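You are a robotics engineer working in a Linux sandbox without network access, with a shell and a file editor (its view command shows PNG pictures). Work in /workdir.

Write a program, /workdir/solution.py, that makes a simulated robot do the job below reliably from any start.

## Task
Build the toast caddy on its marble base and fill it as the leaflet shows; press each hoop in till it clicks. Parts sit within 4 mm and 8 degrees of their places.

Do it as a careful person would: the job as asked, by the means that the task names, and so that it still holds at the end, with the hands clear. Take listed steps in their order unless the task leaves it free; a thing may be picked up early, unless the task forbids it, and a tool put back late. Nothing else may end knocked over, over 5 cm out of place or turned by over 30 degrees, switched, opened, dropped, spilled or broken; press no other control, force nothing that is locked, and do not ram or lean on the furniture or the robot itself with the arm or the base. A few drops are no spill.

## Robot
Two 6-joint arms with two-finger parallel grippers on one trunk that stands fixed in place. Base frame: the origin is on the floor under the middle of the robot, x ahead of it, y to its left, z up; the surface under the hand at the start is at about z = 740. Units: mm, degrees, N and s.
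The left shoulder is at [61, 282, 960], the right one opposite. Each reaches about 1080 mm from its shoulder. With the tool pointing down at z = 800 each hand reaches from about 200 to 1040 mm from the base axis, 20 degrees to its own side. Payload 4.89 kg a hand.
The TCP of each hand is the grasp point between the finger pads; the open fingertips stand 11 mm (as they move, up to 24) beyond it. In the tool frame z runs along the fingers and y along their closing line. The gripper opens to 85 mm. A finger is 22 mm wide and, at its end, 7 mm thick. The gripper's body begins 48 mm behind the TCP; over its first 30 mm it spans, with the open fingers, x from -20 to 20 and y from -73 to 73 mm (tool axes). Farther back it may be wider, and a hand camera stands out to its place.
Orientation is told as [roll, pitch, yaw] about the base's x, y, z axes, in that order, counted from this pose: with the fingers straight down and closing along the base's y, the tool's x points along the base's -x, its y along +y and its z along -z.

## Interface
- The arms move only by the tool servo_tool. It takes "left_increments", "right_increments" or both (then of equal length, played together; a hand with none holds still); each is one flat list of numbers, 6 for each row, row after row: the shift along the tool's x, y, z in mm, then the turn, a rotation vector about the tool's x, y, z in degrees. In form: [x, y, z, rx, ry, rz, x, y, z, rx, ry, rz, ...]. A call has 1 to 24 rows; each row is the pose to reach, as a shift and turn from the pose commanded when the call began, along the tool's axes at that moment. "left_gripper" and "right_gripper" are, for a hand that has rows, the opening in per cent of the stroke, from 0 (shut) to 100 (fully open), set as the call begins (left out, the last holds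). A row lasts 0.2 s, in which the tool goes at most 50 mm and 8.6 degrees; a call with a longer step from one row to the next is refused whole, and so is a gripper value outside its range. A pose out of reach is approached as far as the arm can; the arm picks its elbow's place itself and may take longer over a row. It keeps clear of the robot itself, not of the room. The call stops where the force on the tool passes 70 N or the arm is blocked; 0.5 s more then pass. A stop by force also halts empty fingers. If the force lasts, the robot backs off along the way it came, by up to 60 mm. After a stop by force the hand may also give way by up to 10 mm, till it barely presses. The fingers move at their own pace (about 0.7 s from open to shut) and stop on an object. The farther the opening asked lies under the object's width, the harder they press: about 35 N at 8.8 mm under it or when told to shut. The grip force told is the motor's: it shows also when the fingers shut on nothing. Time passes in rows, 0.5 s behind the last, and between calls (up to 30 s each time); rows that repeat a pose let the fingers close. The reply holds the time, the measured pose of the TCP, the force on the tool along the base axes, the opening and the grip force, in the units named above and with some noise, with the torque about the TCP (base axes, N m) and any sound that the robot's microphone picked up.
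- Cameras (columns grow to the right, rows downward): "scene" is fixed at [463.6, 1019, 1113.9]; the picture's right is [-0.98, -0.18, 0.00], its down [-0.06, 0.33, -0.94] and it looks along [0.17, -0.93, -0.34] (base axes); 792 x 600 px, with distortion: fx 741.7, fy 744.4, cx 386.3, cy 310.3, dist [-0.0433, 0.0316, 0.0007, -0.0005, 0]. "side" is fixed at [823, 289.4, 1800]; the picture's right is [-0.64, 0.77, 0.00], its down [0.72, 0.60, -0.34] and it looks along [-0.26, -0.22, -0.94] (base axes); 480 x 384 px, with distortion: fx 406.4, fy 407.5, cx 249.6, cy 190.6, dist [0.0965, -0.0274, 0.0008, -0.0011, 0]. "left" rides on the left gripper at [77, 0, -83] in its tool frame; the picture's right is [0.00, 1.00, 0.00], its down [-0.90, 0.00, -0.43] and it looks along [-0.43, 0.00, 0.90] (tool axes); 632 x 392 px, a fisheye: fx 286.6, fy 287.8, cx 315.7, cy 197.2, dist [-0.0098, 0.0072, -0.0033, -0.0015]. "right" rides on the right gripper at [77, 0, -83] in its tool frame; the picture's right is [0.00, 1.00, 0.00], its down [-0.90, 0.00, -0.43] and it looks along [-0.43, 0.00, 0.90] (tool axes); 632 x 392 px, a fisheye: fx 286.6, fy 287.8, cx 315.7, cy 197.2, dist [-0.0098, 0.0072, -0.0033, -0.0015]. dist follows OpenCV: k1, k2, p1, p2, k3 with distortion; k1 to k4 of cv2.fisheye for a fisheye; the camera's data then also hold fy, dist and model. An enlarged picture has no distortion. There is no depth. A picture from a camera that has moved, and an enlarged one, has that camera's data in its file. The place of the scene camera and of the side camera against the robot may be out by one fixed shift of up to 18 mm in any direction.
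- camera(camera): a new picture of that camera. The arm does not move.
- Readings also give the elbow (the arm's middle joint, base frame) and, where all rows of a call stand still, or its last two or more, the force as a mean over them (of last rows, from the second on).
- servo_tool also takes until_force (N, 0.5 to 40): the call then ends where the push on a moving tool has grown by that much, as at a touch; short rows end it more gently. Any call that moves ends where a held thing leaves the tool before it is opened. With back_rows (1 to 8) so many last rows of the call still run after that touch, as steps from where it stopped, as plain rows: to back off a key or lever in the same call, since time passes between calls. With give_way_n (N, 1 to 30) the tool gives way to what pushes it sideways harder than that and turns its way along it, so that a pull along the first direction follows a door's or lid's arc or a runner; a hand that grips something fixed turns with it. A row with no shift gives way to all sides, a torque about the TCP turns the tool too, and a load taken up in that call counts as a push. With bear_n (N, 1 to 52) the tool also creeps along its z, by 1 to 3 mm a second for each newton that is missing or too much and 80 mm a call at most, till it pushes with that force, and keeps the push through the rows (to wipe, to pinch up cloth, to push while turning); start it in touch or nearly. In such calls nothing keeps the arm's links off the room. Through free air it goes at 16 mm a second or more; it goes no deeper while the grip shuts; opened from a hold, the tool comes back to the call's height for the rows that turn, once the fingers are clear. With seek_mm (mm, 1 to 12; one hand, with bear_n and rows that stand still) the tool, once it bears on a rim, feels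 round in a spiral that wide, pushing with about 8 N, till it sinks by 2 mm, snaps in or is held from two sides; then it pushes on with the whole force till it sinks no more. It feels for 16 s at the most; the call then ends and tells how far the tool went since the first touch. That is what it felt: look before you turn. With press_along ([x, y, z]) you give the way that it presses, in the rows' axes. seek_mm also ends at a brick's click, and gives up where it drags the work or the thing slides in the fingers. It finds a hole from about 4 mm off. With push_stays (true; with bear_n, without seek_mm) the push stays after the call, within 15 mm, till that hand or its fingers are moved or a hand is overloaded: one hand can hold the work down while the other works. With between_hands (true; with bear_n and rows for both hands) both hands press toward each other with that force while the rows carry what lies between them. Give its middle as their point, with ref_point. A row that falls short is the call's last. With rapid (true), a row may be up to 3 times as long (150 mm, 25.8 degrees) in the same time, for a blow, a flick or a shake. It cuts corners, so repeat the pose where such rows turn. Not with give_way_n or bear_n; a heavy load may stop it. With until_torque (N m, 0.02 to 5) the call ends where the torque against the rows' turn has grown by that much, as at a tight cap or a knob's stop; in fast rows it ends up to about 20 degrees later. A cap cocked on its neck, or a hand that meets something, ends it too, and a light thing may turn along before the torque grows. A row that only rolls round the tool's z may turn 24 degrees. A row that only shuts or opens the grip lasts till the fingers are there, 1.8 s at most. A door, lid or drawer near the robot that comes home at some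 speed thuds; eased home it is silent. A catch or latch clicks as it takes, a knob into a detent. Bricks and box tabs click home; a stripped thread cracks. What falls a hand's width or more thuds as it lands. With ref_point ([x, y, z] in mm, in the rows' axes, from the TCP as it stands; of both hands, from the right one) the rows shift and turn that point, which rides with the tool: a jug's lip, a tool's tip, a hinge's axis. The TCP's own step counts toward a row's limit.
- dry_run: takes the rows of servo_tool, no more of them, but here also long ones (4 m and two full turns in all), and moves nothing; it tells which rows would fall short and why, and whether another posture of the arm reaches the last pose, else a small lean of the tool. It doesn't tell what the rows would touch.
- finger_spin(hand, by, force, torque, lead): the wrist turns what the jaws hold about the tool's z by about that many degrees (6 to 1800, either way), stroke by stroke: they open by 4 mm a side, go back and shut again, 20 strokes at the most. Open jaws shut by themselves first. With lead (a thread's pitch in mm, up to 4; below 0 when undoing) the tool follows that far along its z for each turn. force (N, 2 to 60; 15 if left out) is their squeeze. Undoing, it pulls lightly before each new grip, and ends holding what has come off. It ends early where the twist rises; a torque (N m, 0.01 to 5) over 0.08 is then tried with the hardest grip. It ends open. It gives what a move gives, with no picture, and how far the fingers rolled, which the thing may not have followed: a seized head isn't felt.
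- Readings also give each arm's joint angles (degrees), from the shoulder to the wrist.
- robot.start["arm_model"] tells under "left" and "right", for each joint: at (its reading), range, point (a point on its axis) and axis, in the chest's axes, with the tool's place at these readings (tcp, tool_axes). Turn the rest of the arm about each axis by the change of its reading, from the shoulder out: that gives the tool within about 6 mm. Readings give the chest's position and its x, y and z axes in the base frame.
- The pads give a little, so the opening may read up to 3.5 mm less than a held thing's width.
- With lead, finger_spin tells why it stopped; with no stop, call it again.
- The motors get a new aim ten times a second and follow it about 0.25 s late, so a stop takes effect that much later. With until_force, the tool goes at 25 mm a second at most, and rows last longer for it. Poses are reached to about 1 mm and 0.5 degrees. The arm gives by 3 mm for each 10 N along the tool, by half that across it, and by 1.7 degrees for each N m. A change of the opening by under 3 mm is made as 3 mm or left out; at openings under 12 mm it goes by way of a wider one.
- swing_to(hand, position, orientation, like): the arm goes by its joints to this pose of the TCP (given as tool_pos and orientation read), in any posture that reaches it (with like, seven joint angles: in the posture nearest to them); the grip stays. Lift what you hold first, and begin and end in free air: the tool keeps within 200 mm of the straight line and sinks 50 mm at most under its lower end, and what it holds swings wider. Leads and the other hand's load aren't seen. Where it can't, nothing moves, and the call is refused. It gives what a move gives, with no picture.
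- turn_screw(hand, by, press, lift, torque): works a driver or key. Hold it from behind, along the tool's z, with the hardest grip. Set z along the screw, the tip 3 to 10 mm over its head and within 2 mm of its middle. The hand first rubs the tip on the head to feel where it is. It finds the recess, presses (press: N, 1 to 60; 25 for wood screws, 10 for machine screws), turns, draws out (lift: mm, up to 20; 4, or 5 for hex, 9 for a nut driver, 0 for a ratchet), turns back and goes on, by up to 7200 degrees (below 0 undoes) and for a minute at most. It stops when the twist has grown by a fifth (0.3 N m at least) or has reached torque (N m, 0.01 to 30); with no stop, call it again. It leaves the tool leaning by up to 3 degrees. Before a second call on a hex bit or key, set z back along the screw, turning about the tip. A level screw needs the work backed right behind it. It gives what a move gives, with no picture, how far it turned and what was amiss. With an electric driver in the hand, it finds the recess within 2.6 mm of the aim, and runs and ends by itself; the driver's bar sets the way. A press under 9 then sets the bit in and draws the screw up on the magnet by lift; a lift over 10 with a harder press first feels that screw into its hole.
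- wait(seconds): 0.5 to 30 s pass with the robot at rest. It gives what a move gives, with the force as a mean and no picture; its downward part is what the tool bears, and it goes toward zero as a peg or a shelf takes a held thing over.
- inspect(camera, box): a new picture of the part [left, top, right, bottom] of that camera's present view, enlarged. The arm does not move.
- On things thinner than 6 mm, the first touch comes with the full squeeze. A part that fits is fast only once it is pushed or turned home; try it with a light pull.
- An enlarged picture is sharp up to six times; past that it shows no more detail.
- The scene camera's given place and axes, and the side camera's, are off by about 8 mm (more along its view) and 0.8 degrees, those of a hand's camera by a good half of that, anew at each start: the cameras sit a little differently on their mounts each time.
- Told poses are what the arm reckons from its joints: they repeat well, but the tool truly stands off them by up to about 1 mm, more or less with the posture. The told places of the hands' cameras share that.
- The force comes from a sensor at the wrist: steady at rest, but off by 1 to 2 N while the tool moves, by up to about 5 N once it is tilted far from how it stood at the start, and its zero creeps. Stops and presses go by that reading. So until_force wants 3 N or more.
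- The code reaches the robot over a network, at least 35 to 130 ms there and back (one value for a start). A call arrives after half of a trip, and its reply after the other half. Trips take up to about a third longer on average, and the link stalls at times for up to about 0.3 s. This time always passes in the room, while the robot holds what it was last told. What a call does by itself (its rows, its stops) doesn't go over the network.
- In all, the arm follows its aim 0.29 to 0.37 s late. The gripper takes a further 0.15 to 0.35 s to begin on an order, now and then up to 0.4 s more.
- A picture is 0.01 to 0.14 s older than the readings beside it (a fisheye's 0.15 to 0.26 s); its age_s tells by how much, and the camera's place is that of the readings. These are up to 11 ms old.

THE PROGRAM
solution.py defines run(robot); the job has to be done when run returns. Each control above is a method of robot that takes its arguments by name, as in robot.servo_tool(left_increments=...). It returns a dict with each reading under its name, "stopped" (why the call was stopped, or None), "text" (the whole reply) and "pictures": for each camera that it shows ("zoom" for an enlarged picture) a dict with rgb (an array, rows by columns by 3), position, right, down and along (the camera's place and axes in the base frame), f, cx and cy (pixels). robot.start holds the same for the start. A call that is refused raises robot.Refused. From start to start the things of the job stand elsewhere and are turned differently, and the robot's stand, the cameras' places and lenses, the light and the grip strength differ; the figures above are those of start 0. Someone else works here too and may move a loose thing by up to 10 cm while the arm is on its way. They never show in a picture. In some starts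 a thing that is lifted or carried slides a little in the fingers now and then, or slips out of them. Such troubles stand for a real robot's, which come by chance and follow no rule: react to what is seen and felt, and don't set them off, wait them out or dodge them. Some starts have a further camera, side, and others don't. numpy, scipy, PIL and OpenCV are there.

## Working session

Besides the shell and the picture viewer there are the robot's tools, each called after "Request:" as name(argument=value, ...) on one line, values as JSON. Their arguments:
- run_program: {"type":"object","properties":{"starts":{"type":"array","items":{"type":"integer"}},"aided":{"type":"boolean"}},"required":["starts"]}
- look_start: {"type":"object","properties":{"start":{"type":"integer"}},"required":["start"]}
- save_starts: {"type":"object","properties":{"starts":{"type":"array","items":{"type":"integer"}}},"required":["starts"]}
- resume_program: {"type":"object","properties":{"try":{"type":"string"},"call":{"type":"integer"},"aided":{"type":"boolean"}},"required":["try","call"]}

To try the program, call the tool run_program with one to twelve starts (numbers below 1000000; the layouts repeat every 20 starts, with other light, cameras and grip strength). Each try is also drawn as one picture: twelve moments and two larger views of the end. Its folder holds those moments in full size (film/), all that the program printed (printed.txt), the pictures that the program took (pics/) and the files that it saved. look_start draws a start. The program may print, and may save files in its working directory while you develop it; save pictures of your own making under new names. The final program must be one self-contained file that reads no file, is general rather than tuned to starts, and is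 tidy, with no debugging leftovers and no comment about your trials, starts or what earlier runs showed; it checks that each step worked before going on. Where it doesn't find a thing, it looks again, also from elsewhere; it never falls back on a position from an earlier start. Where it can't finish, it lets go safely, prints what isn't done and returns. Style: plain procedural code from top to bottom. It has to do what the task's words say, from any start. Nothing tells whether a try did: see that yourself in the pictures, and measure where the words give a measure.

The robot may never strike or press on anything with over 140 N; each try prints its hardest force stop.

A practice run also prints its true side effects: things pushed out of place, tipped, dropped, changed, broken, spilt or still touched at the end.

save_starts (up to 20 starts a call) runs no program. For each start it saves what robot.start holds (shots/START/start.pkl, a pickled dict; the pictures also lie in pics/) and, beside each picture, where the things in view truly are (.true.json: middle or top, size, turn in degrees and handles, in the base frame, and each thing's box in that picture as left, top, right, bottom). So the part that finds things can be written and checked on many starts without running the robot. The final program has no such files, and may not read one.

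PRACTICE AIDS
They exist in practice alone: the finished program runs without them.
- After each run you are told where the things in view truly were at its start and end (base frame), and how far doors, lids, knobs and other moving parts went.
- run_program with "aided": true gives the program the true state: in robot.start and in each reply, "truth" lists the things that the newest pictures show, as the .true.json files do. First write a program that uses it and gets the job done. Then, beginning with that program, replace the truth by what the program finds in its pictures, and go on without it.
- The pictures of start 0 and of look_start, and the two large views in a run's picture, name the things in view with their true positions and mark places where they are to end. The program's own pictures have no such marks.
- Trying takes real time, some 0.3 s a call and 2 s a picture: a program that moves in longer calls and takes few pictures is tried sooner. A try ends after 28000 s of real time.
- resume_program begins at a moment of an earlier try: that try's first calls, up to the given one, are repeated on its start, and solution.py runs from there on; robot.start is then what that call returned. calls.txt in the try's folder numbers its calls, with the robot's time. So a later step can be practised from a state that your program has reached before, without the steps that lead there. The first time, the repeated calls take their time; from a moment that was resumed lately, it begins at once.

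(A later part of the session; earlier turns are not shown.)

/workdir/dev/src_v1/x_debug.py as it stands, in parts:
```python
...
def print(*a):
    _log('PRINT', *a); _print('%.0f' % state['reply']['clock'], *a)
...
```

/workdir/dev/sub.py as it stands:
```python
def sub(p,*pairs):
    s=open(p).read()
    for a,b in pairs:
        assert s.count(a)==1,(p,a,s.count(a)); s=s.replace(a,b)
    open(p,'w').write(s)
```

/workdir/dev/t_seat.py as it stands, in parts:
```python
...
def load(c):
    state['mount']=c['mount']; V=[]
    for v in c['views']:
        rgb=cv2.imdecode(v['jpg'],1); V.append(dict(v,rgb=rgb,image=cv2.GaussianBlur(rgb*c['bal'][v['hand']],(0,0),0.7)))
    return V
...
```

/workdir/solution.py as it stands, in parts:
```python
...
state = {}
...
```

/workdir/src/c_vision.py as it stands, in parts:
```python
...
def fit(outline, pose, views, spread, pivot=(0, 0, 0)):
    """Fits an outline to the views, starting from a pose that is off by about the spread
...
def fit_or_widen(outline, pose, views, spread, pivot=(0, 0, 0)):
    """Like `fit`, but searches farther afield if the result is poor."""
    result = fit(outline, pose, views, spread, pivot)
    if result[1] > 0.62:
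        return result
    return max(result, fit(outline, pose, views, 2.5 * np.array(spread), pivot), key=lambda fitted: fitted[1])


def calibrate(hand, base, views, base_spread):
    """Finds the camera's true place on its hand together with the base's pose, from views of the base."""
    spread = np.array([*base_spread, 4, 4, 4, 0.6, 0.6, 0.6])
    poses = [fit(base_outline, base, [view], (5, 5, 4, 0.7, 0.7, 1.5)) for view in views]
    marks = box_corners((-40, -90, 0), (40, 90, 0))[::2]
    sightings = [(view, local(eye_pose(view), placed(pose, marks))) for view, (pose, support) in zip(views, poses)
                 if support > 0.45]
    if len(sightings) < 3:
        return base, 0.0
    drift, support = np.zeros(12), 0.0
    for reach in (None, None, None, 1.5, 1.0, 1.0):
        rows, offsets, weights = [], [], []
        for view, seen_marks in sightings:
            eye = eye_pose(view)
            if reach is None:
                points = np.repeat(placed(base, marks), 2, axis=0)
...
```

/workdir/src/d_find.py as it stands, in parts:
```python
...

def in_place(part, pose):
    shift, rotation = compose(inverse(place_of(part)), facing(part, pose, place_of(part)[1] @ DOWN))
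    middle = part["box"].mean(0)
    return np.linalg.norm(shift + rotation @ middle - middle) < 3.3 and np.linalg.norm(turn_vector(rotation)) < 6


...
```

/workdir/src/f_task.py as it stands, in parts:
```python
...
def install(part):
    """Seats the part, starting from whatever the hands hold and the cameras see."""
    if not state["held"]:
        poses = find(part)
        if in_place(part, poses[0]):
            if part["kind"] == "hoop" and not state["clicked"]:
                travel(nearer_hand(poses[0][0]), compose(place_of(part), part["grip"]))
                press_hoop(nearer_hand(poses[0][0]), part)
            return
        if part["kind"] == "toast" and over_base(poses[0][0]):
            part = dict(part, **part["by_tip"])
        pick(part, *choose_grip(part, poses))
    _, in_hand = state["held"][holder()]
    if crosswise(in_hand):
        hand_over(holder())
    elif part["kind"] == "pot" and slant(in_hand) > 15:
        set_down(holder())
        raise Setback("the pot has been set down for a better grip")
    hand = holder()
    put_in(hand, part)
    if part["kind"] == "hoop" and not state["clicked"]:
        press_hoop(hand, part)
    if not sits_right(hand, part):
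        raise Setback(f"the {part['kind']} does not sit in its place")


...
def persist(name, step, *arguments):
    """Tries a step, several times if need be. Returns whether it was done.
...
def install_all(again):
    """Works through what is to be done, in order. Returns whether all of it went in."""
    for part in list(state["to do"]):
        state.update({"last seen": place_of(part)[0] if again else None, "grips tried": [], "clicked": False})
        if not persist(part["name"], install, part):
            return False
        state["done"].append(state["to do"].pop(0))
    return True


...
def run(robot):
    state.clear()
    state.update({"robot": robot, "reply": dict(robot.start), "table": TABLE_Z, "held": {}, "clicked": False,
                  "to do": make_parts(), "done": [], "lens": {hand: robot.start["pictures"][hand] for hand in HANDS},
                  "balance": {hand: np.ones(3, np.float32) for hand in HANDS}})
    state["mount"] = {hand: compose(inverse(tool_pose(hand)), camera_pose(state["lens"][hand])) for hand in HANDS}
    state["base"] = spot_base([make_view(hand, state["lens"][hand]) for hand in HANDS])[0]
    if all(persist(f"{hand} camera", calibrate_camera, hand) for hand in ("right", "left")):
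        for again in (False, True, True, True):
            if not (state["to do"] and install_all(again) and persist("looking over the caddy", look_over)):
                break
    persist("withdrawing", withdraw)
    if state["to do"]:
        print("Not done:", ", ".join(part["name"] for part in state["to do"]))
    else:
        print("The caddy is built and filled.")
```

```bash
cd /workdir && python3 dev/seatstat.py "((rows[:,0]==167))|(abs(e).max(1)>2.0)|(rows[:,5]<70)" 042; python3 dev/final.py 042; grep -n -E "calibrate|find_base|PRINT|recover" runs/042_start167/log.txt | cut -c1-230 | head -40
```

```text
126 err mean [ 0.  -0.  -0.1] std [0.8 0.4 0.2] max [2.4 1.1 0.5] support min/mean 84.66984758843188 95.69876490028986 min lead 17.63394404357797
start call slice n left sup 2nd | measured | true | err
[[167.  242.    1.    1.    0.   95.   68.1  -0.5   0.2   0.   -0.8   1.5   0.   -0.   -0.5  -0.2]
 [167.  262.    2.    2.    0.   93.3  63.7  -0.3   0.2   0.1 -10.4   0.6   0.    0.1   0.2  -0.2]
 [167.  284.    3.    3.    0.   95.7  67.1  -1.7  -0.    0.1   3.4   0.4   0.    0.3   0.3  -0.2]
 [167.  307.    4.    4.    0.   94.8  72.8  -1.2   0.5   0.1   9.3   1.4   0.    0.1  -0.5  -0.2]
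 [167.  320.    1.    4.    1.   96.7  63.2  -0.5   0.5   0.   -0.8   1.5   0.    0.6  -0.6  -0.2]
 [167.  322.    2.    4.    1.   94.4  61.8 -10.3   0.6   0.  -10.4   0.6   0.    0.4   0.2  -0.2]
 [167.  324.    3.    4.    1.   96.1  72.2   3.3   0.4   0.    3.4   0.4   0.    0.4   0.1  -0.2]
 [167.  326.    4.    4.    1.   94.4  67.8   9.1   0.9   0.    9.3   1.4   0.    0.6  -0.2  -0.2]
 [167.  328.    2.    4.    1.   94.8  65.1 -10.4   0.6   0.  -10.4   0.6   0.    0.3   0.2  -0.2]
 [167.  346.    2.    4.    1.   96.9  74.2  -0.4  -0.3   0.   -0.3   0.2   0.    0.5  -0.4  -0.2]
 [167.  348.    3.    4.    1.   96.5  73.2   3.3   0.3   0.    3.4   0.4   0.    0.2   0.2  -0.2]
 [167.  350.    4.    4.    1.   97.3  61.1   9.1   0.6   0.    9.3   1.4   0.    0.9  -0.7  -0.2]
 [167.  368.    4.    4.    1.   96.4  59.7  -0.7   0.8   0.    0.1   0.6   0.   -0.1   0.1  -0.2]
 [167.  380.    1.    4.    1.   96.   69.4  -0.5   0.5   0.   -0.8   1.5   0.    0.4  -0.5  -0.2]
 [167.  382.    2.    4.    1.   97.   68.9  -0.3  -0.3   0.   -0.3   0.2   0.    0.3  -0.4  -0.2]
 [167.  384.    3.    4.    1.   96.2  72.8   3.3   0.6   0.    3.4   0.4   0.    0.4   0.3  -0.2]
 [167.  386.    4.    4.    1.   94.8  72.2  -0.7   0.8   0.    0.1   0.6   0.    0.1   0.1  -0.2]
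 [167.  388.    3.    4.    1.   96.2  71.    3.3   0.4   0.    3.4   0.4   0.    0.4   0.4  -0.2]
 [167.  400.    1.    4.    1.   97.2  71.7  -0.3   0.5   0.   -0.8   1.5   0.    0.6  -0.4  -0.2]
 [167.  402.    2.    4.    1.   97.4  59.3  -0.4  -0.4   0.   -0.3   0.2   0.    0.4  -0.2  -0.2]
 [167.  404.    4.    4.    1.   94.6  61.6  -1.    0.7   0.    0.1   0.6   0.   -0.3   0.3  -0.2]
 [167.  406.    3.    4.    1.   96.9  72.8   3.3   0.3   0.    3.4   0.4   0.    0.5   0.1  -0.2]
 [167.  408.    3.    4.    1.   96.8  73.    3.3   0.4   0.    3.4   0.4   0.    0.4   0.   -0.2]
 [167.  427.    3.    4.    1.   96.8  65.6  -1.4  -0.4   0.   -0.7  -0.    0.    0.1  -0.1  -0.2]
 [167.  439.    1.    4.    1.   96.5  73.3  -0.5   0.5   0.   -0.8   1.5   0.    0.7  -0.8  -0.2]
 [167.  441.    2.    4.    1.   96.5  57.2  -0.3  -0.3   0.   -0.3   0.2   0.    0.3  -0.5  -0.2]
 [167.  443.    4.    4.    1.   94.4  66.4  -0.7   0.7   0.    0.1   0.6   0.   -0.2   0.4  -0.2]
 [167.  445.    3.    4.    1.   97.1  73.5  -1.2  -0.5   0.   -0.7  -0.    0.    0.1  -0.2  -0.2]
 [171.  315.    4.    4.    1.   94.4  69.3  23.9   1.3   0.   23.9   1.6   0.    2.1  -0.4  -0.1]
 [171.  317.    1.    4.    1.   96.3  74.4  25.4   0.5   0.   25.4   0.7   0.    2.2   0.3  -0.1]
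 [171.  382.    4.    4.    1.   92.9  73.   23.8   1.1  -0.   23.9   1.6   0.    2.4  -0.6  -0.1]]
toast 24 mean [-0.54  0.04] std [0.78 0.89] max 2.3 [[-2.3, 0.2, 2.0, 164.0], [0.3, -2.0, 3.0, 165.0], [-2.0, -0.3, 3.0, 164.0]]
  y by slice [np.float64(0.6), np.float64(-0.17), np.float64(-0.06), np.float64(-0.21)]
hoop 30 mean [ 0.17 -0.06] std [0.32 0.45] max 1.0 [[0.4, -1.0, 4.0, 165.0], [0.2, -1.0, 3.0, 165.0], [-0.4, 0.9, 1.0, 160.0]]
pot 12 mean [-0.02  0.04] std [0.68 0.65] max 1.5 [[-1.1, -1.1, 1.0, 165.0], [1.1, -0.9, 0.0, 165.0], [-1.3, 0.7, 1.0, 160.0]]
1:   0.0 #0 > calibrate_camera ['right']
2:   0.0 #0 > find_base ['right']
5:   8.5 #3 FIT0 find_base base_outline [2] sup 1.00 [673.8, 40.7, 764.3] [0.3, -0.2, 8.1] delta [-14.3, 0.7, 2.3] [0.3, -0.2, 0.1] ERR [-1.2, 3.7, 2.3] true yaw 8.0 tilt 0
9:  19.1 #9 FIT1 calibrate base_outline [2] sup 1.00 [673.8, 40.7, 764.3] [0.3, -0.2, 8.1] delta [0.0, -0.0, 2.3] [0.3, -0.2, -0.0] ERR [-1.1, 3.7, 2.3] true yaw 8.0 tilt 0
10:  19.1 #9 FIT2 calibrate base_outline [3] sup 1.00 [677.8, 39.7, 764.2] [0.5, -0.7, 8.2] delta [3.9, -1.5, 2.2] [0.5, -0.7, 0.1] ERR [2.9, 2.8, 2.2] true yaw 8.0 tilt 0
11:  19.1 #9 FIT3 calibrate base_outline [4] sup 0.99 [674.0, 40.6, 763.7] [0.4, 0.1, 8.2] delta [0.2, -0.0, 1.7] [0.4, 0.1, 0.1] ERR [-1.1, 3.7, 1.7] true yaw 8.0 tilt 0
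12:  19.1 #9 FIT4 calibrate base_outline [5] sup 0.94 [671.0, 35.6, 762.7] [-0.3, 0.3, 8.2] delta [-3.5, -4.7, 0.7] [-0.3, 0.3, 0.1] ERR [-4.0, -1.5, 0.7] true yaw 8.0 tilt 0
13:  19.1 #9 > calibrate_camera ['left']
14:  19.1 #9 > find_base ['left']
17:  27.0 #12 FIT5 find_base base_outline [6] sup 1.00 [683.4, 46.1, 764.8] [-0.1, -0.9, 8.6] delta [9.0, 7.5, 2.8] [-0.1, -0.9, 0.4] ERR [8.5, 9.1, 2.8] true yaw 8.0 tilt 0
21:  37.6 #18 FIT6 calibrate base_outline [6] sup 1.00 [683.3, 46.1, 764.8] [-0.1, -1.2, 8.6] delta [-0.1, 0.0, 2.8] [-0.1, -1.2, -0.0] ERR [8.5, 9.1, 2.8] true yaw 8.0 tilt 0
22:  37.6 #18 FIT7 calibrate base_outline [7] sup 0.99 [669.7, 45.8, 765.4] [0.8, -0.5, 8.5] delta [-13.6, 1.7, 3.4] [0.8, -0.5, -0.1] ERR [-5.3, 8.9, 3.4] true yaw 8.0 tilt 0
23:  37.6 #18 FIT8 calibrate base_outline [8] sup 0.98 [681.1, 46.0, 766.1] [-0.1, -1.1, 8.6] delta [-2.2, 0.2, 4.1] [-0.1, -1.1, 0.1] ERR [6.3, 9.0, 4.1] true yaw 8.0 tilt 0
24:  37.6 #18 FIT9 calibrate base_outline [9] sup 0.56 [683.4, 57.3, 769.2] [-0.9, -0.4, 8.6] delta [1.7, 11.1, 7.2] [-0.9, -0.4, 0.0] ERR [8.5, 20.1, 7.2] true yaw 8.0 tilt 0
25:  37.6 #18 PRINT left camera: the views of the base disagree
26:  37.6 #18 > recover []
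27:  37.6 #18 > calibrate_camera ['left']
28:  37.6 #18 > find_base ['left']
30:  41.5 #20 FIT10 find_base base_outline [10] sup 1.00 [683.0, 42.1, 760.3] [-0.2, -0.6, 8.5] delta [-1.0, -3.9, -1.7] [-0.2, -0.6, -0.1] ERR [8.1, 5.1, -1.7] true yaw 8.0 tilt 0
34:  52.2 #26 FIT11 calibrate base_outline [10] sup 1.00 [683.0, 42.1, 760.2] [-0.3, -0.9, 8.5] delta [-0.0, 0.0, -1.7] [-0.3, -0.9, -0.0] ERR [8.1, 5.1, -1.8] true yaw 8.0 tilt 0
35:  52.2 #26 FIT12 calibrate base_outline [11] sup 0.99 [673.4, 45.1, 761.0] [0.5, -0.6, 8.4] delta [-9.1, 4.4, -0.9] [0.5, -0.6, -0.1] ERR [-1.5, 8.2, -1.0] true yaw 8.0 tilt 0
36:  52.2 #26 FIT13 calibrate base_outline [12] sup 0.99 [682.1, 42.4, 761.3] [-0.3, -0.8, 8.4] delta [-0.9, 0.4, -0.7] [-0.3, -0.8, -0.1] ERR [7.2, 5.3, -0.7] true yaw 8.0 tilt 0
37:  52.2 #26 FIT14 calibrate base_outline [13] sup 0.95 [682.7, 31.6, 764.7] [-0.7, -0.1, 8.3] delta [-1.9, -10.4, 2.7] [-0.7, -0.1, -0.2] ERR [7.7, -5.6, 2.7] true yaw 8.0 tilt 0
496: 529.3 #322 PRINT slice 2: no longer in its place
509: 531.1 #324 PRINT slice 3: no longer in its place
522: 532.9 #326 PRINT slice 4: no longer in its place
676: 619.1 #384 PRINT slice 3: no longer in its place
764: 654.4 #406 PRINT slice 3: no longer in its place
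874: 714.8 #445 > recover []
876: 719.1 #446 PRINT The caddy is built and filled.
```

```bash
cd /workdir && grep -h -E "FIT[0-9]+ calibrate " runs/0[23][0-9]_*/log.txt runs/04*/log.txt 2>/dev/null | sed -E 's/.*sup ([0-9.]+).*/\1/' | sort -n | awk '{a[NR]=$1} END{print NR; for(i=1;i<=25;i++) printf a[i]" "; print ""}'; grep -l "disagree" runs/*/log.txt; python3 - <<'E'
import glob,pickle,numpy as np
E={}
for run in sorted(glob.glob('/workdir/runs/036*')+glob.glob('/workdir/runs/031*')+glob.glob('/workdir/runs/04[12]*')):
    L=pickle.load(open(run+'/log.pkl','rb'))
    for f in L['fits']:
        v=L['views'][f['views'][0][0]]
        if 'pose_in_seat' in v['by'] and f['outline'][0] in('pot_outline','hoop_outline') and f['support']>0.55:
            m=[0,0,33] if 'hoop' in f['outline'][0] else [0,0,0]
            d=np.linalg.norm(f['pose'][0]+f['pose'][1]@m-f['guess'][0]-f['guess'][1]@m)
            E.setdefault((f['outline'][0],'look_over' in v['by']),[]).append((d,f['support']))
for k,v in E.items():
    v=np.array(v); print(k,len(v),'dist top',np.sort(v[:,0])[-5:].round(1),'sup low',np.sort(v[:,1])[:5].round(2))
E
```

```text
764
0.54 0.56 0.92 0.92 0.92 0.92 0.92 0.92 0.92 0.92 0.93 0.93 0.93 0.93 0.93 0.93 0.93 0.93 0.93 0.93 0.93 0.93 0.94 0.94 0.94 
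runs/042_start167/log.txt
('hoop_outline', False) 190 dist top [1.  1.1 1.1 1.2 1.2] sup low [0.94 0.95 0.95 0.96 0.96]
('pot_outline', False) 138 dist top [2.1 2.1 2.1 2.2 2.4] sup low [0.82 0.82 0.84 0.84 0.85]
```

```bash
cd /workdir && python3 - <<'E'
exec(open('dev/sub.py').read())
sub('src/c_vision.py',
('poses = [fit(base_outline, base, [view], (5, 5, 4, 0.7, 0.7, 1.5)) for view in views]','poses = [fit_or_widen(base_outline, base, [view], (5, 5, 4, 0.7, 0.7, 1.5)) for view in views]'),
('''                 if support > 0.45]
''','''                 if support > 0.65]
'''))
sub('src/d_find.py',
('def in_place(part, pose):','def in_place(part, pose, limit=3.3):'),
('middle - middle) < 3.3 and','middle - middle) < limit and'))
sub('src/f_task.py',
('        if in_place(part, poses[0]):\n','        if in_place(part, poses[0], 2.9):\n'),
('''        for again in (False, True, True, True):
            if not (state["to do"] and install_all(again) and persist("looking over the caddy", look_over)):
                break
''','''        for attempt in range(4):
            if not (state["to do"] and install_all(again=attempt > 0) and persist("last look", look_over)):
                break
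'''),
('''    """Works through what is to be done, in order. Returns whether all of it went in."""
''','''    """Works through what is to be done, in order. Returns whether all of it went in.
    A part that is done again is first sought at its place."""
'''))
E
awk 'length>120' src/[a-w]*.py; ./build.sh final; cp solution.py dev/final_v2.py; grep -n -i -E "truth|pickle|debug|TEST|offset slice" solution.py | head; sed -n '/^def find(part)/,/^def recover/p' solution.py
cat > dev/check.py <<'E'
# true end errors from pasted "truly, at the end" lines: start, base x y yaw, then parts
import sys,re,numpy as np
for line in sys.stdin:
    if not line.strip(): continue
    items=re.findall(r'(marble caddy base|red jam pot|blue butter pot|toast triangle|copper hoop) middle \[([^\]]+)\], turned (-?[\d.]+)',line)
    P=[(n,np.array(eval(c)),float(a)) for n,c,a in items]; _,b,ya=P[0]; a=np.radians(ya); R=np.array([[np.cos(a),-np.sin(a),0],[np.sin(a),np.cos(a),0],[0,0,1]])
    out={}
    for n,c,y in P[1:]:
        ys,z={'red jam pot':([-83],17),'blue butter pot':([83],17),'toast triangle':([36,12,-12,-36],49),'copper hoop':([-48,-24,0,24,48],28)}[n]
        p=(c-b)@R; d=min(np.linalg.norm(p-[0,q,z]) for q in ys); per={'toast triangle':360,'copper hoop':180}.get(n)
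        out.setdefault(n.split()[-1],[]).append((d,abs((y-ya+per/2)%per-per/2) if per else 0))
    print(line.split()[0],{k:(len(v),*np.max(v,0).round(1).tolist()) for k,v in out.items()})
E
```

```text
1789 solution.py
def find(part):
    """The poses at which the part, or others like it, can be had. If last seen at its place, it is sought there."""
    place = place_of(part)[0]
    if state["last seen"] is not None and np.linalg.norm((state["last seen"] - place)[:2]) < 30:
        pose = pose_in_seat(nearer_hand(place), part)
        if pose is not None and (in_place(part, pose) or part["kind"] == "toast"):
            return [pose]
    poses = {"hoop": find_hoops, "pot": partial(find_pot, part), "toast": find_toast}[part["kind"]]()
    if not poses:
        raise Setback(f"no {part['kind']} is to be seen")
    return poses


def holder():
    return next(iter(state["held"]))


def install(part):
    """Seats the part, starting from whatever the hands hold and the cameras see."""
    if not state["held"]:
        poses = find(part)
        if in_place(part, poses[0], 2.9):
            if part["kind"] == "hoop" and not state["clicked"]:
                travel(nearer_hand(poses[0][0]), compose(place_of(part), part["grip"]))
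                press_hoop(nearer_hand(poses[0][0]), part)
            return
        if part["kind"] == "toast" and over_base(poses[0][0]):
            part = dict(part, **part["by_tip"])
        pick(part, *choose_grip(part, poses))
    _, in_hand = state["held"][holder()]
    if crosswise(in_hand):
        hand_over(holder())
    elif part["kind"] == "pot" and slant(in_hand) > 15:
        set_down(holder())
        raise Setback("the pot has been set down for a better grip")
    hand = holder()
    put_in(hand, part)
    if part["kind"] == "hoop" and not state["clicked"]:
        press_hoop(hand, part)
    if not sits_right(hand, part):
        raise Setback(f"the {part['kind']} does not sit in its place")


def look_over():
    """Looks again at the parts that sit loose. Any that has left its place is to be done again."""
    for part in [part for part in state["done"] if part["kind"] != "hoop"]:
        if not sits_right(nearer_hand(place_of(part)[0]), part):
            print(f"{part['name']}: no longer in its place")
            state["done"] = [seated_part for seated_part in state["done"] if seated_part is not part]
            state["to do"].append(part)


def recover():
```

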